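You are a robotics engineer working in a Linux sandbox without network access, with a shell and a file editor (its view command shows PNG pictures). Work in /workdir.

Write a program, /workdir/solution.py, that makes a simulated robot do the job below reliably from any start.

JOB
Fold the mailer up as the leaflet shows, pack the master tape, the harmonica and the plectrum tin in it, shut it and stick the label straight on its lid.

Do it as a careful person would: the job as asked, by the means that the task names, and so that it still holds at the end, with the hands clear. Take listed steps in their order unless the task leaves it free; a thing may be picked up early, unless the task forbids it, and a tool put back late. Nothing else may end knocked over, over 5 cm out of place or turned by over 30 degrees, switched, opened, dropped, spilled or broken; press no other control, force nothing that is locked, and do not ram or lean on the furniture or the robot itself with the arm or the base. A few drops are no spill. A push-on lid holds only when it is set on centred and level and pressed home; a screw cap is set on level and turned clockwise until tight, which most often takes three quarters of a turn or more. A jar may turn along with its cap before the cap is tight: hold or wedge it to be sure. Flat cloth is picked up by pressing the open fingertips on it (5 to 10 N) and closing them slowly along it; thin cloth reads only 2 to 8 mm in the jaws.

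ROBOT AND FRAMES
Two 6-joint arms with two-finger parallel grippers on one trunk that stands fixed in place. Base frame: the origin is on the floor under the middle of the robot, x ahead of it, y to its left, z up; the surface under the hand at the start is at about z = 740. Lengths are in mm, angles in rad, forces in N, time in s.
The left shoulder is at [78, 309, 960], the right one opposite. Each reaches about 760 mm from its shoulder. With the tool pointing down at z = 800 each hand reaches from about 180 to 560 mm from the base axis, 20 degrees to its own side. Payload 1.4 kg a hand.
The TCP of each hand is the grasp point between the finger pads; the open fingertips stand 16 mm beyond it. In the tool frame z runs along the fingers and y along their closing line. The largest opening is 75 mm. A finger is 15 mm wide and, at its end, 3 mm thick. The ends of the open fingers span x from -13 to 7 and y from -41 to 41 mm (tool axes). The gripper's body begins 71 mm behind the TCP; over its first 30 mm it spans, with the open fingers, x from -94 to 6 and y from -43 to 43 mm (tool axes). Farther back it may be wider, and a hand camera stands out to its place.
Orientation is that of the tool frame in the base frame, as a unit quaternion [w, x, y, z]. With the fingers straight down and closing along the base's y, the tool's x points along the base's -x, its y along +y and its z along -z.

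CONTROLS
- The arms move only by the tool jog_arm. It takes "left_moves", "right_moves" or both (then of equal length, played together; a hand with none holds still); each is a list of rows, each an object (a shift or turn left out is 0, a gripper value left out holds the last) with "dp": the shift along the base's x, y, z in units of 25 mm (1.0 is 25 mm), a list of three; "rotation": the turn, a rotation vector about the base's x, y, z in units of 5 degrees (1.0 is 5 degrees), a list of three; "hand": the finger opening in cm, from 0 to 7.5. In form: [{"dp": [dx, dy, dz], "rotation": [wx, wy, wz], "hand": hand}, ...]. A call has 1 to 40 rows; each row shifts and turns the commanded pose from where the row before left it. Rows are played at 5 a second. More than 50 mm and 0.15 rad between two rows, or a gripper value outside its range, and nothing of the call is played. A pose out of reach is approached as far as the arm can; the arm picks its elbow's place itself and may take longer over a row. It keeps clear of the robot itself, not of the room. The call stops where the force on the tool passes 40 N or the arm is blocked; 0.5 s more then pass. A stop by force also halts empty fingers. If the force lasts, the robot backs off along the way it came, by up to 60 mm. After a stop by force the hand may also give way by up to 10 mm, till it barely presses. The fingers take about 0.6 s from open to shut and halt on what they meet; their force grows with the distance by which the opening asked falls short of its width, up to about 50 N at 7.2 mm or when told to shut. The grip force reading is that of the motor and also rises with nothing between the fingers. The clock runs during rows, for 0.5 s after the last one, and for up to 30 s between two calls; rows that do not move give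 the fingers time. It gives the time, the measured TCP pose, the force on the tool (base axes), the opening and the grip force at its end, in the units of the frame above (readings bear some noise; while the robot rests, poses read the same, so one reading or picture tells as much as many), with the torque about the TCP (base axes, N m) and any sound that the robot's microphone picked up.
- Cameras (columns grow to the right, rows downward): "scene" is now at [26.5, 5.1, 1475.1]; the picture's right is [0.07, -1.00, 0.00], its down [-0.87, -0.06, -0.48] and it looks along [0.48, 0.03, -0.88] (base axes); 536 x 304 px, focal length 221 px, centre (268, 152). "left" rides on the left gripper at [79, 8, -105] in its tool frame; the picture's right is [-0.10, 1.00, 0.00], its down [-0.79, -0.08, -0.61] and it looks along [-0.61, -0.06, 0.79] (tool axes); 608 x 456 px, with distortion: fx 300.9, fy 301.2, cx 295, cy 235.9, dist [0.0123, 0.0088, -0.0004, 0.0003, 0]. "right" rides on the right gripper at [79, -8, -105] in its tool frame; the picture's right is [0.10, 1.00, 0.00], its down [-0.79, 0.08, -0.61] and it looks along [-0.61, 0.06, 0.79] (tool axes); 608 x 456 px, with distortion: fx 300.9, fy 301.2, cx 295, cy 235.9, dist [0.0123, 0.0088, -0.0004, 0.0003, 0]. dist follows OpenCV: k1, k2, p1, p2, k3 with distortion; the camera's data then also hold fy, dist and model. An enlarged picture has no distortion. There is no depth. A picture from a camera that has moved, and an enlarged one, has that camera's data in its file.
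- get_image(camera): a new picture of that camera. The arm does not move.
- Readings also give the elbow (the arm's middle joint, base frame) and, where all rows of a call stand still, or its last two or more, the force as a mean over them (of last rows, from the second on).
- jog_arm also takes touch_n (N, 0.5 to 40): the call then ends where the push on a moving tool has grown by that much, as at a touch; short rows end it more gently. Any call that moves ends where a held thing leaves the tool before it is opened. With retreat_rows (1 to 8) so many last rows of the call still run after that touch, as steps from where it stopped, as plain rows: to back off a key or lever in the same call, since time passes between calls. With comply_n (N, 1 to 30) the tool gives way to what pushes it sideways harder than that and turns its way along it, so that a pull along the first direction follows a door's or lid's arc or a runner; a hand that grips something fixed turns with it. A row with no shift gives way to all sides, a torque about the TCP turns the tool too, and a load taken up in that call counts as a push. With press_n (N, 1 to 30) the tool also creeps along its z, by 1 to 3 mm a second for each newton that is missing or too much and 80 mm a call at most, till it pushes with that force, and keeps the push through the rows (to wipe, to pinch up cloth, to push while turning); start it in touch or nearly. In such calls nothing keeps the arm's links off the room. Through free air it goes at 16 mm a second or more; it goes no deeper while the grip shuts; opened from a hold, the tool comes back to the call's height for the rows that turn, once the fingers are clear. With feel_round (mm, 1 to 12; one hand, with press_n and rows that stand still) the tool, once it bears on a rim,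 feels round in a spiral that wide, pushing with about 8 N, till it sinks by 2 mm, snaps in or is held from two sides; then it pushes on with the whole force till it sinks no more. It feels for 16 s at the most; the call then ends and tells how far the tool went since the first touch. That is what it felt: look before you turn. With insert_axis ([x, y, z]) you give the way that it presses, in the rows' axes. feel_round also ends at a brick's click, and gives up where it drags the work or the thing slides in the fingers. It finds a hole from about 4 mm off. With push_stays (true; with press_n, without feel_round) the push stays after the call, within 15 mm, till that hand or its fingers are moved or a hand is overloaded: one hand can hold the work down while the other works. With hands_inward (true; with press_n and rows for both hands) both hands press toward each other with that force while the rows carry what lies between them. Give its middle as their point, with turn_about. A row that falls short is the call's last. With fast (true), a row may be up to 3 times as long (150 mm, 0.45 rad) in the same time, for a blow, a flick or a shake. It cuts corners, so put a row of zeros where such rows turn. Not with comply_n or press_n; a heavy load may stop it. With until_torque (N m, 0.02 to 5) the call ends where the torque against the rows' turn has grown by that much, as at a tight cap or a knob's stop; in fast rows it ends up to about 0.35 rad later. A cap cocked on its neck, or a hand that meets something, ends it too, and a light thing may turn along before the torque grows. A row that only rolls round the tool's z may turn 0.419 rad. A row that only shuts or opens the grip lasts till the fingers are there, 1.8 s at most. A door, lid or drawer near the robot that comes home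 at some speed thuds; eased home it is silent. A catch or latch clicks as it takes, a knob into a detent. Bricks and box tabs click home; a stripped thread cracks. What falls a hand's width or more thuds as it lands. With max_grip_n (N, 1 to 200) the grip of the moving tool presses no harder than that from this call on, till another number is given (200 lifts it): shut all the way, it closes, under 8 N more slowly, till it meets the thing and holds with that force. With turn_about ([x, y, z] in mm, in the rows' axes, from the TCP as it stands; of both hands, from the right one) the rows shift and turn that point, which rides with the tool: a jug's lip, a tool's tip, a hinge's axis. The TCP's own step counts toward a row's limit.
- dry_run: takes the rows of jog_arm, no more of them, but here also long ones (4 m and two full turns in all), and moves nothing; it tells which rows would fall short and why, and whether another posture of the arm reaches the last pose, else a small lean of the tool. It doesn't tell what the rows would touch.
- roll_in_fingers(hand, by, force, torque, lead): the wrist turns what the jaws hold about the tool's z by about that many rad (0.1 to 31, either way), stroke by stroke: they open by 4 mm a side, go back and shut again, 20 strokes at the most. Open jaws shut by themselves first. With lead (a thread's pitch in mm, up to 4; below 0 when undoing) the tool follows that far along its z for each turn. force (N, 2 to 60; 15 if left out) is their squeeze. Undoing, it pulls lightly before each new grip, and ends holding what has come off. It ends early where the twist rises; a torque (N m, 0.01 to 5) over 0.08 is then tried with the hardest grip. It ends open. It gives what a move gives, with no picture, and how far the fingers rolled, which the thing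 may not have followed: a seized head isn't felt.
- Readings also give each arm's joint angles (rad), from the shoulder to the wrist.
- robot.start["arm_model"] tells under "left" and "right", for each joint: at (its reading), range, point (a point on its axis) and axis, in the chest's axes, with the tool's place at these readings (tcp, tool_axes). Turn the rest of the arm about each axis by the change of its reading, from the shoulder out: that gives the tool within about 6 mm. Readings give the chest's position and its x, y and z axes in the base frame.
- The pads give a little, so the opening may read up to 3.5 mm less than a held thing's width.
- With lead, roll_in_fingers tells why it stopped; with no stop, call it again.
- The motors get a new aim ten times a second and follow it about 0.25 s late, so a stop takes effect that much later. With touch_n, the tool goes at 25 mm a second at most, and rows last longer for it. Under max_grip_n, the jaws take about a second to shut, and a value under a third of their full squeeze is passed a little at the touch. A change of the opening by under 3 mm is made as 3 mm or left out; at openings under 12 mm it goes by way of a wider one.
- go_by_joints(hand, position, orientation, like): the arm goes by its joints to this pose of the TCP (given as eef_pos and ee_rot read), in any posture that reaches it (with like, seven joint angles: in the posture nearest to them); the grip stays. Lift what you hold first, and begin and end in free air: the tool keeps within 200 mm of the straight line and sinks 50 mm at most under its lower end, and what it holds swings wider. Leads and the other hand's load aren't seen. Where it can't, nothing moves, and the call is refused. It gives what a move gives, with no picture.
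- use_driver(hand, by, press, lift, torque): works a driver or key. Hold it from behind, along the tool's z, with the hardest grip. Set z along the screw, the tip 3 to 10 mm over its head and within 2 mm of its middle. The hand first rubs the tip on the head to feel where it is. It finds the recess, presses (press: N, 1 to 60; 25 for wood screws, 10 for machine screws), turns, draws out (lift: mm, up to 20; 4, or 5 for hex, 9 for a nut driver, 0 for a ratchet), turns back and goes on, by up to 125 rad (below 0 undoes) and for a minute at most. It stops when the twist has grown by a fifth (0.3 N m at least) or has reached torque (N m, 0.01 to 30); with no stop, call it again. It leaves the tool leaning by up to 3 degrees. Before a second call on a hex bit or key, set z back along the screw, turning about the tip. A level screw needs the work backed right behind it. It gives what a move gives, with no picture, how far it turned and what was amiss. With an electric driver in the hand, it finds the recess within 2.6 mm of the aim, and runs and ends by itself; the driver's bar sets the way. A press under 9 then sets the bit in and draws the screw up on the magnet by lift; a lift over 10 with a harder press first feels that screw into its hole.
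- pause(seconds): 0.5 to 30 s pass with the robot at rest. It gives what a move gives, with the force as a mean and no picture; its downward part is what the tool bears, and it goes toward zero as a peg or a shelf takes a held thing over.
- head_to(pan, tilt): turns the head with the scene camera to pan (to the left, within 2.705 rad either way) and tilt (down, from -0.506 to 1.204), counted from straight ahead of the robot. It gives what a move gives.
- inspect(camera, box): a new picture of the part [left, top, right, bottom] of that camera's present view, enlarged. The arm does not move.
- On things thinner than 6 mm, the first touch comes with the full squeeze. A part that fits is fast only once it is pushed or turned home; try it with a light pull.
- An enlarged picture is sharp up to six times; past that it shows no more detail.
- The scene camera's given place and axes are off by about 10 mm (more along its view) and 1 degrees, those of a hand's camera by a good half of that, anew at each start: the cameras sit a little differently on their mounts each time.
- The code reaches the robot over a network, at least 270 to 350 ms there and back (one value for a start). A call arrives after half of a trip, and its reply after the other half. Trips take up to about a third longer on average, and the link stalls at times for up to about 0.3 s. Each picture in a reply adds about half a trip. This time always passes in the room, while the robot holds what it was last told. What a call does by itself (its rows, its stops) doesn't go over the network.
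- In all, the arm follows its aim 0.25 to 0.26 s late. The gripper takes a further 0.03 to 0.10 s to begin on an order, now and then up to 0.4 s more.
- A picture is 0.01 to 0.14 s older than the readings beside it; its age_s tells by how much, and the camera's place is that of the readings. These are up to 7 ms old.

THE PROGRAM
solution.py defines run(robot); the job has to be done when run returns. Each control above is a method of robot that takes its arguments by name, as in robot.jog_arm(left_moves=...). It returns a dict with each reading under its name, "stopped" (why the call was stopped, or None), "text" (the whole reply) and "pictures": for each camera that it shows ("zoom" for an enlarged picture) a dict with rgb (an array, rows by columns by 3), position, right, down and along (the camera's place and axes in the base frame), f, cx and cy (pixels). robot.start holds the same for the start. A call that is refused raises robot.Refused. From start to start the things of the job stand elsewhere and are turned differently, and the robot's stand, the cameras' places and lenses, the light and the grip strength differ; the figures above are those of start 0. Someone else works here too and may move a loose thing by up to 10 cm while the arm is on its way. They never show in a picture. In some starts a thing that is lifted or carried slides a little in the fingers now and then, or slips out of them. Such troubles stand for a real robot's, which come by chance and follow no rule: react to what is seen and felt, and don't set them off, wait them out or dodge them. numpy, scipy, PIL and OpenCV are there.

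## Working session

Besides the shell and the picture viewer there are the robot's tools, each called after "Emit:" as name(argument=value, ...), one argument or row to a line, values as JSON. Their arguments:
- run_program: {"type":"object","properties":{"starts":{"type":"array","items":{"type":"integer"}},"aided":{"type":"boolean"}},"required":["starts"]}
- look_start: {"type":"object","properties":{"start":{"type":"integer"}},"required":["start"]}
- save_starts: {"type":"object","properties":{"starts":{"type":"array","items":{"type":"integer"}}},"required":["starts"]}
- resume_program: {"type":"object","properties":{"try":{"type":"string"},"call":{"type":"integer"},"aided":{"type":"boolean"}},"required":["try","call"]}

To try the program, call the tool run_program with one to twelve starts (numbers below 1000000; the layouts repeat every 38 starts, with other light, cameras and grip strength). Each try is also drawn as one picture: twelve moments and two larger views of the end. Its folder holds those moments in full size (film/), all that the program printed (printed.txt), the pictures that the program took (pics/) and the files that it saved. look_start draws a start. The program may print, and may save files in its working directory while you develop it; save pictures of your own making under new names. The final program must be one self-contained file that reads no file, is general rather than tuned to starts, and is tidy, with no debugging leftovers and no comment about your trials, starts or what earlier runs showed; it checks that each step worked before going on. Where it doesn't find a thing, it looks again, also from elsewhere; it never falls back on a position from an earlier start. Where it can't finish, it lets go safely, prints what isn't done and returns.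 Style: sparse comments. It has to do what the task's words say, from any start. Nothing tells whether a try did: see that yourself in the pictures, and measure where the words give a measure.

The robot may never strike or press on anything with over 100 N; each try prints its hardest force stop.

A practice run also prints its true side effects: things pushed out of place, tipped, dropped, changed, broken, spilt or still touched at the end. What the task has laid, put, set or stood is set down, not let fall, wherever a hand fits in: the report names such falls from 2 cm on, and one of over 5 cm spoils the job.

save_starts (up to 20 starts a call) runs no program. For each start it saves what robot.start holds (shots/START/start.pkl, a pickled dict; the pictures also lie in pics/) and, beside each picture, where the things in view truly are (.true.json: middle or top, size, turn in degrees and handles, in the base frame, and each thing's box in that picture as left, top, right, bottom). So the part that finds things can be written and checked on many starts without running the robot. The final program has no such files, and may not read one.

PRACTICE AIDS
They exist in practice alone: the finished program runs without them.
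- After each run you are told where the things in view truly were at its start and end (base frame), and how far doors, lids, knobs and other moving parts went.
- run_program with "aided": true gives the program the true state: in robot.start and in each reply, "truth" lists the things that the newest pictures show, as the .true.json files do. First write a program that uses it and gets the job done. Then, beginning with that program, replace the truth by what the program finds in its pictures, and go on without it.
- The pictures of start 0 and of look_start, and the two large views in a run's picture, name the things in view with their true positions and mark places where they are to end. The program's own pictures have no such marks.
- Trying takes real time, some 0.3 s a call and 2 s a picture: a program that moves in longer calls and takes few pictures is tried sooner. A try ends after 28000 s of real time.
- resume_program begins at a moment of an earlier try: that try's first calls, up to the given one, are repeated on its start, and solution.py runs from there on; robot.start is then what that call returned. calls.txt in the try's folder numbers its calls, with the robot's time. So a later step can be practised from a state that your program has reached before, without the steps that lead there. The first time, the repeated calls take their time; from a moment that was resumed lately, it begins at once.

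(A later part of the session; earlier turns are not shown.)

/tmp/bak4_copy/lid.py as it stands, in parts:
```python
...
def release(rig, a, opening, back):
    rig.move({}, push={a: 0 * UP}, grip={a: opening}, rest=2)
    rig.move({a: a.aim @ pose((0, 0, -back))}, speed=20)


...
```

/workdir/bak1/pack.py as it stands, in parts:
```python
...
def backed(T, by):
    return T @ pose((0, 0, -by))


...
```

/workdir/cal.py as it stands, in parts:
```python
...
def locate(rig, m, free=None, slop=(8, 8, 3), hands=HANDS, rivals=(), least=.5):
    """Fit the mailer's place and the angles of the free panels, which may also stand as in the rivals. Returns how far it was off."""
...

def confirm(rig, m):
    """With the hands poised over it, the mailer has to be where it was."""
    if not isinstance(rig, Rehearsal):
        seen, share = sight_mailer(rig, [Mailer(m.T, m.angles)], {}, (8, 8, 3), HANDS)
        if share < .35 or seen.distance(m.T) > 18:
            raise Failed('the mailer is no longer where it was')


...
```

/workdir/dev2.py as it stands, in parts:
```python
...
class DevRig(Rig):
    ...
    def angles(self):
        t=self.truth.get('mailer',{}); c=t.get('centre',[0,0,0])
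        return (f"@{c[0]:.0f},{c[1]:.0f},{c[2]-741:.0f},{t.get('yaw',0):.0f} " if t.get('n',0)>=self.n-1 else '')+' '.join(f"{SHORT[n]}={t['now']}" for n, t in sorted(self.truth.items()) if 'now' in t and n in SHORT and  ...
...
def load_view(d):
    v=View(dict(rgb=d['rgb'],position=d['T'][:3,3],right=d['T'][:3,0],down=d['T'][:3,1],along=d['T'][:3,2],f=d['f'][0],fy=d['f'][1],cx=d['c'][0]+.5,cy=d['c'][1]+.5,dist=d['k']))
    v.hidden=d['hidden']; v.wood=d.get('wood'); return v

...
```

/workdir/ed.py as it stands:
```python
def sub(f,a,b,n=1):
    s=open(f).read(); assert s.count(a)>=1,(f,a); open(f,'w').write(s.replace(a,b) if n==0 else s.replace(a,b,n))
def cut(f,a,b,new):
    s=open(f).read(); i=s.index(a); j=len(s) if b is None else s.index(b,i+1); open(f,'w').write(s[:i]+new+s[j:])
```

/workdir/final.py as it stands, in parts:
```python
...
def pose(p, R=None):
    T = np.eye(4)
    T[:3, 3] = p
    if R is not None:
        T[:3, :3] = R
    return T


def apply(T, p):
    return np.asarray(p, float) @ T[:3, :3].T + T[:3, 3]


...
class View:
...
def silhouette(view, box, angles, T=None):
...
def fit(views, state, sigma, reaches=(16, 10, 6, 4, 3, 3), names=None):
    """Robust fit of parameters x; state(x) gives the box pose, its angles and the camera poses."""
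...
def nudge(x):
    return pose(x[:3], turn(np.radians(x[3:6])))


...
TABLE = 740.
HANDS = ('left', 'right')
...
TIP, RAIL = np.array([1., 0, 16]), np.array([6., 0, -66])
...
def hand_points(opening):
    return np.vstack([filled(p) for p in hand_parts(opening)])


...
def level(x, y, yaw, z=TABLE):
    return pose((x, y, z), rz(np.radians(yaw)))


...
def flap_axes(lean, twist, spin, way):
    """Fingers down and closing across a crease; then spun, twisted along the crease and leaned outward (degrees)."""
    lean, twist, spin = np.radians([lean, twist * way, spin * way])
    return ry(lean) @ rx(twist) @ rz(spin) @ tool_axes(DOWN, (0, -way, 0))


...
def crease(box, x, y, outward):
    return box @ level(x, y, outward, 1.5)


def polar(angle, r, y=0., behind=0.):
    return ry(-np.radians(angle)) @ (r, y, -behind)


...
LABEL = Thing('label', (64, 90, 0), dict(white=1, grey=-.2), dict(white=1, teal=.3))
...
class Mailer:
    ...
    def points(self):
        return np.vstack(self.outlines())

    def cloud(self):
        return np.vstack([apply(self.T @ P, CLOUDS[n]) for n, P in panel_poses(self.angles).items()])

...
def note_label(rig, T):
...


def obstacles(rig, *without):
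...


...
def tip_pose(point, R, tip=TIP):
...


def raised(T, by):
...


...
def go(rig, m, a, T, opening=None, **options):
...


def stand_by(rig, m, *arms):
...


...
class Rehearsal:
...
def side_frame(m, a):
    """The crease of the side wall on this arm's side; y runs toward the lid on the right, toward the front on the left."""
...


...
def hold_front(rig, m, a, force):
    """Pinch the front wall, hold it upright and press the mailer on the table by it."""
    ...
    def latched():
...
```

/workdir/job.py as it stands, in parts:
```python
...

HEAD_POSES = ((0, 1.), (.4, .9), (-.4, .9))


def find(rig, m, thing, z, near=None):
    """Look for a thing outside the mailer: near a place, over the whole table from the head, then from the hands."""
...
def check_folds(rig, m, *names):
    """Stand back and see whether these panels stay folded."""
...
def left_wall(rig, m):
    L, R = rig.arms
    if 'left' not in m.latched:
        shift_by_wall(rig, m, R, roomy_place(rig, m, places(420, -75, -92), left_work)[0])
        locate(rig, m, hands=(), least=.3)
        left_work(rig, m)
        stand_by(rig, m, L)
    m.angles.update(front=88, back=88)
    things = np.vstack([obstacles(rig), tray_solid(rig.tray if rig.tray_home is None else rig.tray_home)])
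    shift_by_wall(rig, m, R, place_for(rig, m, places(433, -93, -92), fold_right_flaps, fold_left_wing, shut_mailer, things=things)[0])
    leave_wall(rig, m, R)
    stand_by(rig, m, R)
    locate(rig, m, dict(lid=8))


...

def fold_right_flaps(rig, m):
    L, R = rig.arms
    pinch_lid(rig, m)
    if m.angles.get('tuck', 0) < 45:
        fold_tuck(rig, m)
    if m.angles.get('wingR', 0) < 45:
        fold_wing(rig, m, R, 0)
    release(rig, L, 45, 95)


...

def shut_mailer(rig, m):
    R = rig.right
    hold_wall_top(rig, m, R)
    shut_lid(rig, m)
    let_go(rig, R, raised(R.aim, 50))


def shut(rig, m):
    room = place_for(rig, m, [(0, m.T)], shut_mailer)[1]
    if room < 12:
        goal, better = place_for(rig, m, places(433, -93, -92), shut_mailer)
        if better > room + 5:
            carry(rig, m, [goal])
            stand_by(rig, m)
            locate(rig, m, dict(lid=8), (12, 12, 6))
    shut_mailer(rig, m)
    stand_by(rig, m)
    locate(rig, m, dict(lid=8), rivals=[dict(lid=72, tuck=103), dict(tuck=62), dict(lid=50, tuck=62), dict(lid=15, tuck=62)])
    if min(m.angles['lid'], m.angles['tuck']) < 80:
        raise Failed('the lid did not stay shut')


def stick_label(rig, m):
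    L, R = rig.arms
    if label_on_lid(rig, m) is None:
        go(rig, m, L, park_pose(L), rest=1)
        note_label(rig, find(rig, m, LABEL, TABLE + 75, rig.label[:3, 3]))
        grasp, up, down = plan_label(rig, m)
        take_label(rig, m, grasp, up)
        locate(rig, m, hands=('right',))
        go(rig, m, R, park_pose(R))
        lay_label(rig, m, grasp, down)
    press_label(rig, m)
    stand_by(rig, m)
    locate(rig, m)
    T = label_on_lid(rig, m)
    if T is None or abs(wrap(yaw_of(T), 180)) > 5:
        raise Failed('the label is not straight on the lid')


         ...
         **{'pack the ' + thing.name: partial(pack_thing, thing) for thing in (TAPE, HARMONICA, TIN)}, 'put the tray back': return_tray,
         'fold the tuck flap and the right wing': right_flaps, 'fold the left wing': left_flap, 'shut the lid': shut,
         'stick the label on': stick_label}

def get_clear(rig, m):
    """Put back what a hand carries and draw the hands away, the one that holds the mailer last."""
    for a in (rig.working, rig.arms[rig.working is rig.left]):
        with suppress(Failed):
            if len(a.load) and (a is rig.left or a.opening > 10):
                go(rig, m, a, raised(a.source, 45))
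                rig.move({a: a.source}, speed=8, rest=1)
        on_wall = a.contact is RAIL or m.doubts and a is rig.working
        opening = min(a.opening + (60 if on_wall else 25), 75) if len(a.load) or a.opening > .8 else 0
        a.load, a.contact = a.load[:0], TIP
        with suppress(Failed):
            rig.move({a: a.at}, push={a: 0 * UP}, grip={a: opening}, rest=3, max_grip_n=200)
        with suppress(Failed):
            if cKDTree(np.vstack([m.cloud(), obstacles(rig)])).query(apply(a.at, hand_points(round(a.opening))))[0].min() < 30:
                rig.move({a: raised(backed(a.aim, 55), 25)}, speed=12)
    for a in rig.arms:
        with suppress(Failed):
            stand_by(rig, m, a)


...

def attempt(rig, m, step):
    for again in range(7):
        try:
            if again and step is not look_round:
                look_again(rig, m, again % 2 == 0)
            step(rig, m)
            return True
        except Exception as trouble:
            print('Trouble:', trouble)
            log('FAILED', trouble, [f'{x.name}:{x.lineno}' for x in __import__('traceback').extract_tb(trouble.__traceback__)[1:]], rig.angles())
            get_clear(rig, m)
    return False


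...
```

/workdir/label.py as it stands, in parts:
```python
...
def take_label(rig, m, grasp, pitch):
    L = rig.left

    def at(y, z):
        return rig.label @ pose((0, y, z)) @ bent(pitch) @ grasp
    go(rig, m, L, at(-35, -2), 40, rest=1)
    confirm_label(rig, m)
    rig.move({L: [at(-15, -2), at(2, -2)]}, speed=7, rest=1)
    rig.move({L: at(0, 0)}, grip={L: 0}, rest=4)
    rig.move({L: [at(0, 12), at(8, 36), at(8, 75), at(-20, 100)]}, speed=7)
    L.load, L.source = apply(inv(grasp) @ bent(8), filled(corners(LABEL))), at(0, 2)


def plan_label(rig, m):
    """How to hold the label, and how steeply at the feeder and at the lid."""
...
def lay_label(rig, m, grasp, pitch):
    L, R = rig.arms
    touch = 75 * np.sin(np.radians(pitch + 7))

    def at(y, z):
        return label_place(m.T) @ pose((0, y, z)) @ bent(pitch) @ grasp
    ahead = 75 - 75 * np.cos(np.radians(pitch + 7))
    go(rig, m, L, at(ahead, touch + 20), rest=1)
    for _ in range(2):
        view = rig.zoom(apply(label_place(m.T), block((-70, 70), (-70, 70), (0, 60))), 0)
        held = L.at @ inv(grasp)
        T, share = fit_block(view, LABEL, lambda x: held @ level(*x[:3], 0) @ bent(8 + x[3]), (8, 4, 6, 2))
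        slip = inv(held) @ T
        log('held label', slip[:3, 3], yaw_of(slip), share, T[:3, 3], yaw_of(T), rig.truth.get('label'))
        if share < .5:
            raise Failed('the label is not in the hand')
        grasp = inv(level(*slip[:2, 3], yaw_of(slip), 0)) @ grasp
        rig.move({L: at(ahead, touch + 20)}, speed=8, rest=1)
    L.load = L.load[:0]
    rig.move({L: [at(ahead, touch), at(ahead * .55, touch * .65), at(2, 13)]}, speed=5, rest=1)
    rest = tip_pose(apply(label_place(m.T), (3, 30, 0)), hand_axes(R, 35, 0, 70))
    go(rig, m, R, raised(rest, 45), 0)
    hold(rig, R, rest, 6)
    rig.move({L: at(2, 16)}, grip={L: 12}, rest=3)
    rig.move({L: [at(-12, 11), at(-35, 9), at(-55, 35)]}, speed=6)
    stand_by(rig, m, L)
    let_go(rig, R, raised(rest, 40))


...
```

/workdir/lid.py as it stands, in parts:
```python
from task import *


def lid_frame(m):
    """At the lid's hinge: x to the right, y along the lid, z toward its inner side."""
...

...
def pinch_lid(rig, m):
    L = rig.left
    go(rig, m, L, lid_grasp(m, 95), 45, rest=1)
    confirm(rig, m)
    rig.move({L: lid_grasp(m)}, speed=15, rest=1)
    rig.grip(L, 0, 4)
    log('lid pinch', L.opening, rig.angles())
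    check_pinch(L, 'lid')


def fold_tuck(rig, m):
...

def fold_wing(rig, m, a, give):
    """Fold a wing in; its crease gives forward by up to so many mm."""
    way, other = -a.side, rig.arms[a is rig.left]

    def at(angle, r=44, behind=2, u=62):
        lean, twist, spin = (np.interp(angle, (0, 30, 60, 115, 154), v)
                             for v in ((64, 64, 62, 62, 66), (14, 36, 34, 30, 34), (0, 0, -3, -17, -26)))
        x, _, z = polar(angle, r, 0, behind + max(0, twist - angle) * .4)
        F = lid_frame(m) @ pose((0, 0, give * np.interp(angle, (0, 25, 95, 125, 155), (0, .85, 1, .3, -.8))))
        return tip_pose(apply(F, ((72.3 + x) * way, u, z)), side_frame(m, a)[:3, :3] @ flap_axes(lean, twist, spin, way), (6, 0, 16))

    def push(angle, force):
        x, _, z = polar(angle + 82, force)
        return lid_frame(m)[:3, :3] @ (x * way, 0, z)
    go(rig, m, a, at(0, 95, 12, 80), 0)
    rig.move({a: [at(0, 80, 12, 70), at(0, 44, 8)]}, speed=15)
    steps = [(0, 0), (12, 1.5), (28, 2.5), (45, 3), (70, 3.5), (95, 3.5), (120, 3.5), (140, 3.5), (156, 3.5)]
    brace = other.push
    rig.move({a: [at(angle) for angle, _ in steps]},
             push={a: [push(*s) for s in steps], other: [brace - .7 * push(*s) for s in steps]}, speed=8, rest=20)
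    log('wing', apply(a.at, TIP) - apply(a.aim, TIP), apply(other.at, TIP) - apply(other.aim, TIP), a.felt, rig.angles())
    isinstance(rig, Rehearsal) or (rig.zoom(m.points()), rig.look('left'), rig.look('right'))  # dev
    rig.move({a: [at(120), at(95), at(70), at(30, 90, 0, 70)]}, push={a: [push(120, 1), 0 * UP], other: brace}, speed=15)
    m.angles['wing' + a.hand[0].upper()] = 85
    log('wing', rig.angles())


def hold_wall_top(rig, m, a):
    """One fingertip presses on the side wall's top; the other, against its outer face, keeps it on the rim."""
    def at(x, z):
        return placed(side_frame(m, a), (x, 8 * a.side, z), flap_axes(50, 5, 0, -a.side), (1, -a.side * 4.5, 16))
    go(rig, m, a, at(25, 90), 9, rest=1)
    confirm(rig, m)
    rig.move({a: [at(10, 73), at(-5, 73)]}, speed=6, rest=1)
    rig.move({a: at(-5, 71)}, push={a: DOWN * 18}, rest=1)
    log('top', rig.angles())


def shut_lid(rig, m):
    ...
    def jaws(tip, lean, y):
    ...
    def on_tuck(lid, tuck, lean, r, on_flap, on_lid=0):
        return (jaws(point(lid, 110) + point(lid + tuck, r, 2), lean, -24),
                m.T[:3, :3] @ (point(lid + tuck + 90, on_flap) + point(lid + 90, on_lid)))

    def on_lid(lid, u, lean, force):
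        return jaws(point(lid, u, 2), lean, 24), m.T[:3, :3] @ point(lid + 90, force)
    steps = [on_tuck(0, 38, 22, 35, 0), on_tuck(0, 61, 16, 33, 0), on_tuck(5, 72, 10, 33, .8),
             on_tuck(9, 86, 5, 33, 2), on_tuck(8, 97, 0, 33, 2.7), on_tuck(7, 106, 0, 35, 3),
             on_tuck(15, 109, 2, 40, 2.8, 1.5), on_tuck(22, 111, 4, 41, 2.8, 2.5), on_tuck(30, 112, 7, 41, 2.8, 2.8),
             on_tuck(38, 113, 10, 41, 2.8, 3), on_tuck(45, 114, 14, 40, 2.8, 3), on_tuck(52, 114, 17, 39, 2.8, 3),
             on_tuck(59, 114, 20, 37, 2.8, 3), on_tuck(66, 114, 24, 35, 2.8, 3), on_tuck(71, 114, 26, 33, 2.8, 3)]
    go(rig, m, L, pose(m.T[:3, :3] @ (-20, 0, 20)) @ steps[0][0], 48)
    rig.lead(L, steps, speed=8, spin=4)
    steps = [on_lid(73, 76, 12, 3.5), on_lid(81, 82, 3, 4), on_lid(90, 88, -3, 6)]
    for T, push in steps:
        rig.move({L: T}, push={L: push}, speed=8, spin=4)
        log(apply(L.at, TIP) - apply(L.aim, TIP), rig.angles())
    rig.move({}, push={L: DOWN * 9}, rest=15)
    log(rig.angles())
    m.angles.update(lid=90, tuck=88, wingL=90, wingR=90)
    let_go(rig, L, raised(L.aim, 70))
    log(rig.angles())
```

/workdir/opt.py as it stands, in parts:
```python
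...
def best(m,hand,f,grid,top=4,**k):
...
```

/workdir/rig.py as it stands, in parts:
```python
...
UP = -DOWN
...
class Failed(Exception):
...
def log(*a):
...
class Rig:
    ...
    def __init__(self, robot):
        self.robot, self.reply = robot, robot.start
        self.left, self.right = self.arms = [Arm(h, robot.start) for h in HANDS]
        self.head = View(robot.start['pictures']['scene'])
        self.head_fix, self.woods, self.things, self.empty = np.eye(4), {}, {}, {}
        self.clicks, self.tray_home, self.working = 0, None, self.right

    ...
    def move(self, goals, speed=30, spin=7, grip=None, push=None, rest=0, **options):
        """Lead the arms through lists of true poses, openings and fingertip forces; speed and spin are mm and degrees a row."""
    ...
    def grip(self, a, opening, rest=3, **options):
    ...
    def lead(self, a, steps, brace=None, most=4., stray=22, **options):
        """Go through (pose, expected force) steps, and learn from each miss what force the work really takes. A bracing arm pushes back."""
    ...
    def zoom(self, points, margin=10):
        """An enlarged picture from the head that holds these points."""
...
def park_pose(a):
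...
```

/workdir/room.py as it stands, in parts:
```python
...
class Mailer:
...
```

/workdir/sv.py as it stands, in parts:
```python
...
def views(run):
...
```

```bash
cd /workdir; cat room.py | sed -n 1,60p; cat > y3.py <<'E'
import sys,json,glob,pickle
from PIL import Image
from job import *
from dev2 import load_view
np.set_printoptions(precision=1, suppress=True, linewidth=220)
def view(f):
    d=json.load(open(f[:-4]+'.json')); d['rgb']=np.array(Image.open(f).convert('RGB')); v=View(d); v.hidden=np.zeros(v.size[::-1],np.uint8); return v
base=dict(front=88,back=88,lid=0,tuck=60,wingR=95,wingL=0,**{k+s:90 for k in('outer','top','inner','fear','bear') for s in 'LR'})
d='runs/085_start122/pics/'
AS=np.arange(0,121,4)
def scan(m,vs,name,true):
    E=np.array([[np.sum((silhouette(v,m.T,{**m.angles,name:a})!=v.teal)&(v.hidden==0)) for a in AS] for v in vs])
    t=E.sum(0); t=t-t.min()
    print('  ',name,'true',true,'best',AS[t.argmin()],'views',AS[E.argmin(1)],'excess at 0,40,60,72,80,88,96,104,120',t[[0,10,15,18,20,22,24,26,30]])
for n,w,lid in ((461,0,0),(481,70,0),(514,60,20),(548,60,20)):
    fs=[f for k in range(3) for f in glob.glob(d+f'{n+k}_*.png')]
    vs=[view(f) for f in fs]
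    m=Mailer(level(395,-55,-96),{**base,'wingL':w,'lid':lid})
    free=['lid','tuck','wingL','wingR']
    def state(x): return m.T@level(*x[:3],0),{**m.angles,**{k:m.angles[k]+e for k,e in zip(free,x[3:])}},[v.T@nudge(x[7+6*i:]) for i,v in enumerate(vs)]
    x,C,g,t=fit(vs,state,[15,15,5,12,12,15,12]+[3]*3+[.5]*3+([10]*3+[3]*3)*(len(vs)-1),(50,40,30,20,12,7,4,3))
    T,A,cams=state(x)
    for v,c in zip(vs,cams): v.T=c
    print(n); m=Mailer(T,A); scan(m,vs,'wingL',0 if n==461 else 63); scan(m,vs,'wingR',97)
for d in sorted(glob.glob('runs/08[36]_*')):
    try: V=pickle.load(open(f'{d}/views.pkl','rb'))
    except Exception: continue
    print(d)
    for tag,names in (('flaps',('wingR','wingL')),('wing',('wingL','wingR'))):
        try: cp,e=pickle.load(open(f'{d}/cp_{tag}.pkl','rb')); m=e['m']
        except Exception: continue
        vs=[load_view(v) for v in V if cp['n']-3<v['n']<=cp['n']]
        for n in names[:1]: scan(m,vs,n,cp['truth'].get('mailer %s lid wing'%('left' if n[-1]=='L' else 'right'),{}).get('now'))
E
python3 y3.py
```

```text
from see import *

MIDDLE = np.array([450., 0])


class Mailer:
    def __init__(self, T, angles=()):
        self.T, self.angles, self.contents, self.latched, self.doubts = T, dict(angles), [], [], []
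        self.clicks = 0

    def outlines(self):
        return [apply(self.T @ P, [(x, y, 0) for x, y in PANELS[n][3]]) for n, P in panel_poses(self.angles).items()]

    def points(self):
        return np.vstack(self.outlines())

    def cloud(self):
        return np.vstack([apply(self.T @ P, CLOUDS[n]) for n, P in panel_poses(self.angles).items()])

    def distance(self, T):
        return np.linalg.norm(self.points() - Mailer(T, self.angles).points(), axis=1).max()


def teal_score(view):
    return (2 * view.teal.astype('f4') - 1) * (view.hidden == 0)


def seek(view, m, reach, turn):
    """Coarse search for the mailer in its present shape; returns the share of it that shows teal."""
    step, n, eye = 5, 90, view.T[:3, 3]
    points = grid(m.T[:2, 3] - reach - n * step, m.T[:2, 3] + reach + n * step, step, TABLE)
    uv = view.project(points)
    score = (view.sample(teal_score(view), uv) * view.inside(uv)).astype('f4')
    best = (-np.inf,)
    for yaw in yaw_of(m.T) + np.arange(-turn, turn + 1, 4):
        shape = np.zeros((2 * n + 1, 2 * n + 1), np.uint8)
        for p in Mailer(level(*m.T[:2, 3], yaw), m.angles).outlines():
            shadow = eye + (p - eye) * (TABLE - eye[2]) / (p[:, 2:] - eye[2]) - m.T[:3, 3]
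            cv2.fillPoly(shape, [np.round((shadow[:, :2] / step + n) * 8).astype(np.int32)], 1, shift=3)
        _, value, _, (i, j) = cv2.minMaxLoc(cv2.matchTemplate(score, shape.astype('f4'), cv2.TM_CCORR))
        best = max(best, (value, value / shape.sum(), *points[j + n, i + n, :2], yaw))
    m.T = level(*best[2:])
    return best[1]


def find_table(view):
    """The frame of the table top and its extents."""
    tint = np.abs(view.tint - view.wood)
    wood = (tint[..., 0] < .14) & (tint[..., 1] < .035) & (tint[..., 2] < .45)
    score = np.where(wood, 1, view.weighed(-.7, teal=0, white=0, purple=0)).astype('f4')
    cells, best = grid((-450, -1100), (800, 1100), 10, 0), (-1e9,)
    for yaw in range(-20, 21, 2):
        uv = view.project(apply(level(*MIDDLE, yaw), cells))
        S = view.sample(score, uv) * view.inside(uv) - .01
        sums = (S[70:150].sum(0).cumsum(), 45), (S[:, 35:85].sum(1).cumsum(), 110)
        (x0, x1), (y0, y1) = [(c[:k].argmin() + 1, k + c[k:].argmax()) for c, k in sums]
        best = max(best, (S[y0:y1, x0:x1].sum(), yaw, *cells[y0, x0, :2], *cells[y1, x1, :2]))
    return level(*MIDDLE, best[1]), np.array(best[2:4]), np.array(best[4:])


461
   wingL true 0 best 4 views [0 4 0] excess at 0,40,60,72,80,88,96,104,120 [  23 3374 3994 4071 4082 4198 4311 4179 3777]
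   wingR true 97 best 104 views [104 104  40] excess at 0,40,60,72,80,88,96,104,120 [6034 2487 1965 1460 1019  504  157    0  126]
481
   wingL true 63 best 68 views [68 44 80] excess at 0,40,60,72,80,88,96,104,120 [5146 1881  460   95  564 1140 1686 1815 2189]
   wingR true 97 best 104 views [100 104  40] excess at 0,40,60,72,80,88,96,104,120 [7356 3850 2929 2121 1500  817  228    0  145]
514
   wingL true 63 best 64 views [64 40 64] excess at 0,40,60,72,80,88,96,104,120 [4657 1528  136  488  782 1114 1314 1425 1683]
   wingR true 97 best 108 views [104   0  32] excess at 0,40,60,72,80,88,96,104,120 [4771 2198 1814 1374  944  469  173   33   24]
548
   wingL true 63 best 64 views [64 36 68] excess at 0,40,60,72,80,88,96,104,120 [2750 1207   19  443  689  997 1151 1205 1205]
   wingR true 97 best 100 views [100   0  28] excess at 0,40,60,72,80,88,96,104,120 [3928 2026 1481 1027  622  170   25    0    0]
runs/083_start100
   wingR true 98.2 best 104 views [104 104  44] excess at 0,40,60,72,80,88,96,104,120 [4910 2507 1918 1498 1090  644  249    0  171]
   wingL true 96.2 best 104 views [ 96  36 104] excess at 0,40,60,72,80,88,96,104,120 [5494 3170 2272 1559  968  447   95    0  273]
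runs/083_start102
   wingR true 97.7 best 104 views [104 104  48] excess at 0,40,60,72,80,88,96,104,120 [5197 2498 1720 1325  961  563  194    0  106]
   wingL true 98.3 best 104 views [ 96  40 104] excess at 0,40,60,72,80,88,96,104,120 [5382 3235 2404 1670 1052  457  124    0  289]
runs/083_start103
   wingR true 98.2 best 104 views [104 104  92] excess at 0,40,60,72,80,88,96,104,120 [4358 2032 1663 1211  881  434  163    0  157]
   wingL true 101.6 best 112 views [100  40 112] excess at 0,40,60,72,80,88,96,104,120 [5620 3072 2333 1747 1280  711  287   64  127]
runs/083_start105
   wingR true 100.6 best 108 views [108 108  48] excess at 0,40,60,72,80,88,96,104,120 [4719 2760 2021 1590 1191  749  340   45  122]
   wingL true 96.1 best 104 views [ 92  40 104] excess at 0,40,60,72,80,88,96,104,120 [5322 3273 2354 1541  898  373  117    0  346]
runs/083_start107
   wingR true 100.0 best 108 views [104 108  40] excess at 0,40,60,72,80,88,96,104,120 [4305 2409 1924 1427 1017  561  266   69  115]
   wingL true 96.4 best 108 views [100  40 108] excess at 0,40,60,72,80,88,96,104,120 [5832 3402 2568 1852 1223  612  192   27  138]
runs/083_start108
   wingR true 99.5 best 108 views [104  16  40] excess at 0,40,60,72,80,88,96,104,120 [4737 2209 1814 1402 1031  580  261   36   64]
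   wingL true 94.5 best 100 views [ 96  44 100] excess at 0,40,60,72,80,88,96,104,120 [4952 2739 1895 1303  858  353   22   47  321]
runs/083_start110
   wingR true 98.5 best 104 views [104 100  40] excess at 0,40,60,72,80,88,96,104,120 [5465 2287 1833 1300  941  472  139    0  177]
   wingL true 95.8 best 100 views [100  44 100] excess at 0,40,60,72,80,88,96,104,120 [5455 3035 2201 1594 1069  537  143   26  349]
runs/083_start111
   wingR true 100.7 best 112 views [104  24  48] excess at 0,40,60,72,80,88,96,104,120 [5419 2811 1893 1465 1142  709  304   17   28]
   wingL true 94.4 best 100 views [ 92  40 100] excess at 0,40,60,72,80,88,96,104,120 [5468 3117 2193 1412  748  285   34   37  435]
runs/083_start113
   wingR true 96.9 best 112 views [104  28  48] excess at 0,40,60,72,80,88,96,104,120 [5498 2615 1903 1446 1015  559  169    1   34]
   wingL true 92.6 best 96 views [96 40 96] excess at 0,40,60,72,80,88,96,104,120 [5664 3176 2259 1530  906  297    0  100  500]
runs/083_start95
   wingR true 97.6 best 104 views [ 96 104  96] excess at 0,40,60,72,80,88,96,104,120 [4450 2214 1722 1238  807  380   80    0  233]
   wingL true 94.9 best 100 views [100  48  40] excess at 0,40,60,72,80,88,96,104,120 [5151 2757 2040 1503 1044  506  114   26   70]
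runs/083_start99
   wingR true 100.7 best 112 views [112  32  48] excess at 0,40,60,72,80,88,96,104,120 [5470 2511 1881 1516 1127  768  368  108   41]
   wingL true 94.4 best 100 views [ 92  40 100] excess at 0,40,60,72,80,88,96,104,120 [5269 2943 2142 1417  810  358   72   21  421]
runs/086_start115
   wingR true 95.3 best 100 views [104  28  36] excess at 0,40,60,72,80,88,96,104,120 [5039 2326 1887 1399  979  497  150    3  166]
   wingL true 96.7 best 104 views [100  44 104] excess at 0,40,60,72,80,88,96,104,120 [5436 3224 2376 1708 1195  600  161    0  208]
runs/086_start118
   wingR true 97.8 best 104 views [104 100  44] excess at 0,40,60,72,80,88,96,104,120 [4719 2478 1760 1370  975  533  188    0  197]
   wingL true 97.3 best 100 views [ 96  40 100] excess at 0,40,60,72,80,88,96,104,120 [5744 3325 2400 1640 1019  430   44    5  293]
runs/086_start120
   wingR true 98.3 best 104 views [104  24  36] excess at 0,40,60,72,80,88,96,104,120 [4611 2123 1688 1300  911  459  197    0   59]
   wingL true 96.5 best 100 views [104  44 100] excess at 0,40,60,72,80,88,96,104,120 [5051 3254 2341 1717 1228  641  223   10  232]
runs/086_start122
   wingR true 101.7 best 108 views [104 108  40] excess at 0,40,60,72,80,88,96,104,120 [5790 2373 2007 1533 1137  664  307   36  115]
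   wingL true 96.5 best 100 views [100  40 100] excess at 0,40,60,72,80,88,96,104,120 [5619 3241 2277 1568  964  431   59   24  231]
```

```bash
cd /workdir; python3 - <<'E'
from ed import *
# measuring a panel by silhouette
sub('cal.py','''def confirm(rig, m):''','''def gauge(rig, m, *names):
    """Find the angles of these panels at which the mailer's silhouette matches the teal in new pictures best."""
    def mismatch(name, angle):
        return sum(np.sum((silhouette(v, m.T, {**m.angles, name: angle}) != v.teal) & (v.hidden == 0)) for v in views)
    views = [rig.zoom(np.vstack([m.points(), Mailer(m.T, {**m.angles, **dict.fromkeys(names, 0)}).points()])), *map(rig.look, HANDS)]
    for name in names:
        m.angles[name] = min(range(0, 101, 4), key=lambda angle: mismatch(name, angle))
    log('gauge', {n: m.angles[n] for n in names}, rig.angles())


def confirm(rig, m):''')

cut('lid.py','def fold_wing(','def hold_wall_top','''def wing(a):
    return 'wing' + a.hand[0].upper()


def fold_wing(rig, m, a, loose):
    """Fold a wing in. Where the lid is loose the fingertip follows it, and draws outward so as not to jam the wing into its crease."""
    way, other, start = -a.side, rig.arms[a is rig.left], min(m.angles.get(wing(a), 0), 72)

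    def at(angle, r=None, behind=2, u=62):
        lean, twist, spin = (np.interp(angle, (0, 30, 60, 115, 154), v)
                             for v in ((64, 64, 62, 62, 66), (14, 36, 34, 30, 34), (0, 0, -3, -17, -26)))
        x, _, z = polar(angle, r or 44 + loose * np.interp(angle, (0, 95, 156), DRAW), 0, behind + max(0, twist - angle) * .4)
        z += loose * np.clip((angle - start) / 25, 0, 1) * np.interp(angle, (25, 95, 125, 155), (11, 13, 4, -10))
        return tip_pose(apply(lid_frame(m), ((72.3 + x) * way, u, z)), side_frame(m, a)[:3, :3] @ flap_axes(lean, twist, spin, way), (6, 0, 16))

    def push(angle, share=1):
        x, _, z = polar(angle + 82, share * np.interp(angle - start, (0, 12, 28, 70), (0, 1.5, 2.5, 3.5)))
        return lid_frame(m)[:3, :3] @ (x * way, 0, z)
    go(rig, m, a, at(0, 95, 12, 80), 0)
    rig.move({a: [at(0, 80, 12, 70), at(0, behind=8)]}, speed=15)
    angles, brace = (0, 12, 28, 45, 70, 95, 120, 140, 156), other.push
    angles = angles[:LAST]  # dev
    rig.move({a: list(map(at, angles))},
             push={a: list(map(push, angles)), other: [brace - .7 * push(angle) for angle in angles]}, speed=8, rest=20)
    log('wing', apply(a.at, TIP) - apply(a.aim, TIP), apply(other.at, TIP) - apply(other.aim, TIP), a.felt, rig.angles())
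    isinstance(rig, Rehearsal) or rig.zoom(m.points())  # dev
    rig.move({a: [at(120), at(95), at(70), at(30, 90, 0, 70)]}, push={a: [push(120, .3), 0 * UP], other: brace}, speed=15)
    m.angles[wing(a)] = 90
    log('wing', rig.angles())


''')
sub('lid.py','from task import *\n','from task import *\nDRAW, LAST = (-4, -2, 6), 9  # dev\n')
sub('lid.py','''    L = rig.left

    def point(''','''    L, start = rig.left, m.angles['lid']

    def point(''')
sub('lid.py','''        return (jaws(point(lid, 110) + point(lid + tuck, r, 2), lean, -24),''','''        ahead = start * (1 - lid / 71)
        lid, lean = lid + ahead, lean + .4 * ahead
        return (jaws(point(lid, 110) + point(lid + tuck, r, 2), lean, -24),''')
sub('lid.py','''    go(rig, m, L, pose(m.T[:3, :3] @ (-20, 0, 20)) @ steps[0][0], 48)
    rig.lead(L, steps, speed=8, spin=4)
''','''    steps = steps if start < 60 else [on_lid(start - 8, 76, 12, 0)]
    go(rig, m, L, pose(m.T[:3, :3] @ (-20, 0, 20)) @ steps[0][0], 48)
    rig.lead(L, steps, speed=8, spin=4)
''')

cut('job.py','def fold_right_flaps','def shut_mailer','''def stands_out(m, a):
    return m.angles.get(wing(a), 0) < 84


def check_wing(rig, m, a):
    gauge(rig, m, wing(a))
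    if stands_out(m, a):
        raise Failed('the %s wing did not stay folded' % a.hand)


def fold_right_flaps(rig, m):
    L, R = rig.arms
    pinch_lid(rig, m)
    if m.angles.setdefault('tuck', 0) < 45:
        fold_tuck(rig, m)
    if stands_out(m, R):
        fold_wing(rig, m, R, loose=False)
    release(rig, L, 45, 95)


def fold_loose_wing(rig, m, a=None):
    a = a or rig.left
    other = rig.arms[a is rig.left]
    hold_front(rig, m, other, 6)
    fold_wing(rig, m, a, loose=True)
    release(rig, other, 36, 55)


def right_flaps(rig, m):
    stand_by(rig, m)
    locate(rig, m, dict(lid=8))
    fold_right_flaps(rig, m)
    check_folds(rig, m, 'tuck')
    check_wing(rig, m, rig.right)


def wings(rig, m):
    for a in rig.arms:
        if stands_out(m, a):
            fold_loose_wing(rig, m, a)
            stand_by(rig, m)
            locate(rig, m, dict(lid=8))
            check_wing(rig, m, a)


''')
sub('job.py','fold_right_flaps, fold_left_wing, shut_mailer','fold_right_flaps, fold_loose_wing, shut_mailer')
sub('job.py',"'fold the left wing': left_flap","'fold the left wing': wings")
sub('job.py','''def shut(rig, m):
    room =''','''def shut(rig, m):
    wings(rig, m)
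    room =''')
sub('job.py','''        raise Failed('the lid did not stay shut')
''','''        raise Failed('the lid did not stay shut')
    m.latched.append('lid')
''')
sub('job.py','''        go(rig, m, L, park_pose(L), rest=1)
        note_label(rig, find(rig, m, LABEL, TABLE + 75, rig.label[:3, 3]))
        grasp, up, down = plan_label(rig, m)
        take_label(rig, m, grasp, up)
        locate(rig, m, hands=('right',))
        go(rig, m, R, park_pose(R))
        lay_label(rig, m, grasp, down)
''','''        if rig.label_plan is None or L.opening > .8:
            go(rig, m, L, park_pose(L), rest=1)
            note_label(rig, find(rig, m, LABEL, TABLE + 75, rig.label[:3, 3]))
            rig.label_plan = plan_label(rig, m)
            take_label(rig, m, *rig.label_plan[:2])
        locate(rig, m, hands=('right',))
        go(rig, m, R, park_pose(R))
        lay_label(rig, m, *rig.label_plan[::2])
''')
sub('rig.py','self.clicks, self.tray_home, self.working = 0, None, self.right','self.clicks, self.tray_home, self.label_plan, self.working = 0, None, None, self.right')
sub('label.py','''    rig.move({L: at(0, 0)}, grip={L: 0}, rest=4)
''','''    rig.move({L: at(0, 0)})
    rig.grip(L, 0, 4)
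''')
sub('label.py','''        if share < .5:
            raise''','''        if share < .5:
            L.load, rig.label_plan = L.load[:0], None
            raise''')
cut('job.py','def get_clear','def attempt','''def put_back(rig, m, a):
    with suppress(Failed):
        if len(a.load) and (a is rig.left or a.opening > 10):
            go(rig, m, a, raised(a.source, 45))
            rig.move({a: a.source}, speed=8, rest=1)
            rig.grip(a, a.opening + 2)
    a.load = a.load[:0]


def get_clear(rig, m, for_good):
    """Put back what is carried, the label only when giving up, and draw the hands away, the one that holds the mailer last."""
    for a in (rig.working, rig.arms[rig.working is rig.left]):
        if for_good or a is rig.right:
            put_back(rig, m, a)
        on_wall = a.contact is RAIL or m.doubts and a is rig.working
        opening = min(a.opening + (60 if on_wall else 25), 75) if a.opening > .8 else 0
        a.contact = TIP
        with suppress(Failed):
            rig.move({a: a.at}, push={a: 0 * UP}, grip={a: opening}, rest=3, max_grip_n=200)
        with suppress(Failed):
            if cKDTree(np.vstack([m.cloud(), obstacles(rig)])).query(apply(a.at, hand_points(round(a.opening))))[0].min() < 30:
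                rig.move({a: raised(backed(a.aim, 55), 25)}, speed=12)
    for a in rig.arms:
        with suppress(Failed):
            stand_by(rig, m, a)


def look_again(rig, m, from_afar):
    for a in rig.arms * from_afar:
        go(rig, m, a, park_pose(a), rest=1)
    at_lid = 'tuck' in m.angles and 'lid' not in m.latched
    doubts = [dict(lid=lid, tuck=tuck) for lid, tuck in LID_STATES] if at_lid else m.doubts
    locate(rig, m, {name: 10 for doubt in doubts for name in doubt}, (15, 15, 6), rivals=doubts)
    if at_lid and m.angles['lid'] < 60:
        gauge(rig, m, *map(wing, rig.arms))
    m.doubts = []


''')
sub('job.py','''            get_clear(rig, m)
    return False''','''            get_clear(rig, m, again == TRIES - 1)
    return False''')
sub('job.py','for again in range(7):','for again in range(TRIES):')
sub('job.py','HEAD_POSES = ((0, 1.), (.4, .9), (-.4, .9))\n','HEAD_POSES = ((0, 1.), (.4, .9), (-.4, .9))\nLID_STATES = ((0, 0), (0, 60), (20, 60), (40, 60), (70, 103), (90, 88))\nTRIES = 7\n')
sub('job.py','rig.grip(a, a.opening + 2)','rig.grip(a, a.opening + 8)')
E
cat pack.py | sed -n 1,134p; cat build.py
```

```text
from lid import *

CORNER = np.array([6, 0, 16.])
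LYING = TABLE + 12


def grasp_of(thing):
    """The hand in the frame of a thing that it holds across its width."""
    lean = 15 if thing is HARMONICA else 35
    return tip_pose((0, 0, 1.5 - thing.size[2] / 2), ry(-np.radians(lean)) @ tool_axes(DOWN, (-1, 0, 0)), CORNER)


def round_tray(rig, m):
    return np.vstack([m.cloud(), obstacles(rig, 'tray')])


def facing(rig, tree, thing, T):
    """The room for taking a thing, and its frame, end for end if that suits the hand better."""
    def room(T):
        G = T @ grasp_of(thing)
        return min(ROOM, *(room_at(tree, rig.right, P, thing.size[1] + 20) for P in (G, backed(G, 75), raised(G, 45))))
    return max(((room(F), F) for F in (T, T @ level(0, 0, 180, 0))), key=lambda o: o[0] + (o[1][:2, 0] @ unit(T[:2, 3] - (60, -300))))


def pull_tray(rig, m, grasp, goal):
    R, start = rig.right, rig.tray
    go(rig, m, R, backed(start @ grasp, 50), 22)
    rig.move({R: [backed(start @ grasp, 15), start @ grasp]}, push={R: [0 * UP, DOWN]}, speed=9, rest=1)
    rig.grip(R, 0, 3)
    check_pinch(R, 'rim of the tray')
    if rig.tray_home is None:
        rig.tray_home = start
    rig.move({R: goal @ grasp}, speed=10, spin=3, rest=2)
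    note_tray(rig, goal)
    rig.grip(R, 18, 2)
    rig.move({R: backed(goal @ grasp, 50)}, push={R: 0 * UP}, speed=15)


def plan_tray(rig, m, goals, things=()):
    """To which of the (cost, pose) goals the tray should go for these things on it to be in reach, and how to hold it on the way."""
    start = rig.tray

    def work(rig, m, grasp, goal):
        outline = apply(goal, filled(corners(TRAY)))
        if len(goals) > 1:
            rig.note(min(on_table(rig, goal[:3, 3]) - 50, outline[:, 0].min() - 160, rig.tree.query(outline)[0].min()))
        for thing, T in things:
            rig.note(facing(rig, rig.tree, thing, goal @ inv(start) @ T)[0])
        pull_tray(rig, m, grasp, goal)
    grasps = [(lean / 8, tip_pose((0, 147.5 * end, -2.5), rz(turn) @ ry(-np.radians(lean)) @ tool_axes(DOWN, (-1, 0, 0)), CORNER))
              for end, turn, lean in product((-1, 1), (0, np.pi), (0, 25))]
    options = [(a + b, (grasp, goal)) for (a, grasp), (b, goal) in product(grasps, goals)]
    return choose(rig, m, work, options, round_tray(rig, m))


def tray_shifts(rig, xs, ys, best=(0, 0)):
    return [(np.hypot(x - best[0], y - best[1]) / 15, pose((x, y, 0)) @ rig.tray) for x, y in product(xs, ys)]


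def within_reach(rig, m, thing, T):
    """The thing's frame for taking it; the tray is pulled first if the hand has no room where it lies."""
    room, T = facing(rig, cKDTree(round_tray(rig, m)), thing, T)
    log('reach', thing.name, room)
    if room < 12 and np.all(np.abs(apply(inv(rig.tray), T[:3, 3])[:2]) < (70, 150)):
        (grasp, goal), better = plan_tray(rig, m, tray_shifts(rig, range(-180, 121, 20), range(-90, 121, 30)), [(thing, T)])
        log('tray', (goal - rig.tray)[:2, 3], better)
        if better > room + 3:
            T = goal @ inv(rig.tray) @ T
            pull_tray(rig, m, grasp, goal)
            return facing(rig, cKDTree(round_tray(rig, m)), thing, T)[1]
    return T


def pick(rig, m, thing, T):
    R, grasp = rig.right, grasp_of(thing)
    for _ in range(4):
        T = within_reach(rig, m, thing, T)
        go(rig, m, R, backed(T @ grasp, 75), 75, rest=1)
        seen, found = spot(masked(rig.look('right'), m), thing, LYING, T[:3, 3], 130, expected=True)
        seen = seen @ level(0, 0, 180 * (seen[:3, 0] @ T[:3, 0] < 0), 0)
        shift, T = gap(seen, T), seen
        log('item', np.array(shift), rig.truth.get(thing.name, {}).get('centre'))
        if not found:
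            raise Failed('the %s is no longer where it was' % thing.name)
        if shift[0] < 18 and shift[1] < 12:
            break
    rig.move({R: [backed(T @ grasp, 45), backed(T @ grasp, 25)]}, grip={R: min(75, thing.size[1] + 26)}, speed=15)
    rig.move({R: T @ grasp}, speed=8, rest=1)
    rig.grip(R, 0, 6, max_grip_n=25)
    check_grip(R, thing)
    R.load, R.source = apply(inv(grasp), filled(corners(thing))), R.aim
    rig.move({R: [raised(T @ grasp, z) for z in (12, 45)]}, speed=12, rest=1)
    log('grip', R.opening)
    check_grip(R, thing)


def check_grip(a, thing):
    if a.opening < 10:
        raise Failed('the %s is not in the hand' % thing.name)


def put_in(rig, m, thing):
    """Lower the thing into the middle of the mailer until it rests on what is there."""
    R, height = rig.right, sum(t.size[2] for t in m.contents)
    place = level(0, 3, 90, 3 + height + thing.size[2] / 2)
    if thing is HARMONICA:
        place = level(0, 4, 180, 6 + height + thing.size[2] / 2) @ pose((0, 0, 0), rot((1, 0, 0), -15))

    def at(z, y=0):
        return m.T @ pose((0, y, z)) @ place @ grasp_of(thing)
    above = 88 - height
    go(rig, m, R, at(above + 10, -25), rest=1)
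    check_grip(R, thing)
    confirm(rig, m)
    rig.move({R: [at(above), at(25)]}, speed=12, rest=1)
    for z in range(0, -height - 15, -4):
        rig.move({R: at(z)}, speed=6, rest=1)
        log('down', z, R.at[2, 3] - R.aim[2, 3], R.opening, [rig.truth.get(thing.name, {}).get(k) for k in ('centre', 'yaw', 'tilt', 'foot_top_z')])
        if R.at[2, 3] - R.aim[2, 3] > 4:
            break
    check_grip(R, thing)
    R.load = R.load[:0]
    rig.move({R: at(z + 3)}, grip={R: R.opening + 10}, rest=3, max_grip_n=200)
    rig.move({R: [at(20), at(above), at(above + 10, -25)]}, speed=14)


def shows_inside(rig, m, thing):
    """How well the thing matches what the head sees in the mailer."""
    view = rig.zoom(apply(m.T, block((-85, 85), (-58, 58), (0, 72))))
    height = sum(t.size[2] for t in m.contents) + thing.size[2] / 2
    packed = thing._replace(inside=dict(thing.inside, teal=-.5), ring=thing.inside if thing is HARMONICA else {})
    _, match = search(view, packed, TABLE + height, m.T[:3, 3], 45)
    log('inside', thing.name, (inv(m.T) @ _)[:3, 3], yaw_of(inv(m.T) @ _), match)
    return match
import ast, re, sys
PARTS = [('Geometry and kinematics', ['kin']), ('The mailer and pictures of it', ['model']), ('Arms', ['arm', 'rig', 'geo']),
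         ('Finding things', ['see', 'room']), ('Planning', ['plan']), ('Calibrating and keeping track of the mailer', ['cal']),
         ('Walls', ['task']), ('Lid', ['lid']), ('Packing', ['pack']), ('Label', ['label']), ('The job', ['job'])]
HEAD = '''"""Fold the mailer, pack the master tape, the harmonica and the plectrum tin, shut it and label it.

Lengths are in mm and forces in N; poses are 4 x 4 matrices. The flat blank serves as the target on which
the cameras and the arms are calibrated. Each step is rehearsed to find a place with room for it, done,
and checked before the next one begins.
"""
import re
from collections import namedtuple
from contextlib import suppress
from copy import copy
from functools import cached_property, lru_cache, partial
from itertools import product

import cv2
import numpy as np
from scipy.ndimage import map_coordinates
from scipy.optimize import least_squares
from scipy.spatial import cKDTree
from scipy.spatial.transform import Rotation as Rot
'''
def strip(name):
    src = open(name + '.py').read(); lines = src.split('\n'); drop = set()
    for n in ast.walk(ast.parse(src)):
        if isinstance(n, (ast.Import, ast.ImportFrom)) or isinstance(n, ast.FunctionDef) and n.name == 'log' or \
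           isinstance(n, ast.Expr) and isinstance(n.value, ast.Call) and getattr(n.value.func, 'id', '') == 'log':
            assert lines[n.lineno - 1][:n.col_offset].strip() == '' and lines[n.end_lineno - 1][n.end_col_offset:].strip() == '', (name, n.lineno)
            drop |= set(range(n.lineno - 1, n.end_lineno))
    return '\n'.join(l for i, l in enumerate(lines) if i not in drop and not l.endswith('# dev')).strip()
out = HEAD + ''.join('\n\n# ' + title + '\n\n' + '\n\n\n'.join(map(strip, mods)) + '\n' for title, mods in PARTS)
out = re.sub(r'\n{4,}', '\n\n\n', out)
out = re.sub(r'\n\n\n( +\S)', r'\n\n\1', out)
out = re.sub(r'(# [^\n]*)\n\n(def |class )', r'\1\n\n\2', out)
tree = ast.parse(out)
loads = {n.id for n in ast.walk(tree) if isinstance(n, ast.Name) and isinstance(n.ctx, ast.Load)} | {n.attr for n in ast.walk(tree) if isinstance(n, ast.Attribute) and isinstance(n.ctx, ast.Load)}
tops = [n.name for n in tree.body if isinstance(n, (ast.FunctionDef, ast.ClassDef))] + [x.id for n in tree.body if isinstance(n, ast.Assign) for t in n.targets for x in ast.walk(t) if isinstance(x, ast.Name)]
tops += [a.asname or a.name for n in tree.body if isinstance(n, (ast.Import, ast.ImportFrom)) for a in n.names]
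print('twice:', {t for t in tops if tops.count(t) > 1})
print('unused:', [t for t in tops + [f.name for c in tree.body if isinstance(c, ast.ClassDef) for f in c.body if isinstance(f, ast.FunctionDef)] if t not in loads and t not in ('run', '__init__')])
print('unread attributes:', {n.attr for n in ast.walk(tree) if isinstance(n, ast.Attribute) and isinstance(n.ctx, ast.Store)} - loads)
import builtins
for f in [n for c in tree.body for n in (c.body if isinstance(c, ast.ClassDef) else [c]) if isinstance(n, ast.FunctionDef)]:
    st = {n.id for n in ast.walk(f) if isinstance(n, ast.Name) and isinstance(n.ctx, ast.Store)} | {n.arg for n in ast.walk(f) if isinstance(n, ast.arg)} | {n.name for n in ast.walk(f) if isinstance(n, (ast.FunctionDef, ast.ExceptHandler))}
    ld = {n.id for n in ast.walk(f) if isinstance(n, ast.Name) and isinstance(n.ctx, ast.Load)}
    un = st - ld - {'_', '__', 'self', f.name, None}; und = ld - st - set(tops) - set(dir(builtins))
    if un or und: print(f.name, 'unused', un, 'UNDEFINED' * bool(und), und or '')
print('lines', out.count('\n'), 'long', sum(len(l) > 150 for l in out.split('\n')), 'max', max(map(len, out.split('\n'))), [w for w in ('truth', 'log(', 'open(', 'angles()') if re.search(r'(?<![\w.])' + re.escape(w), out) or '.' + w in out and w != 'log('])
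open(sys.argv[1] if len(sys.argv) > 1 else 'final.py', 'w').write(out)
```

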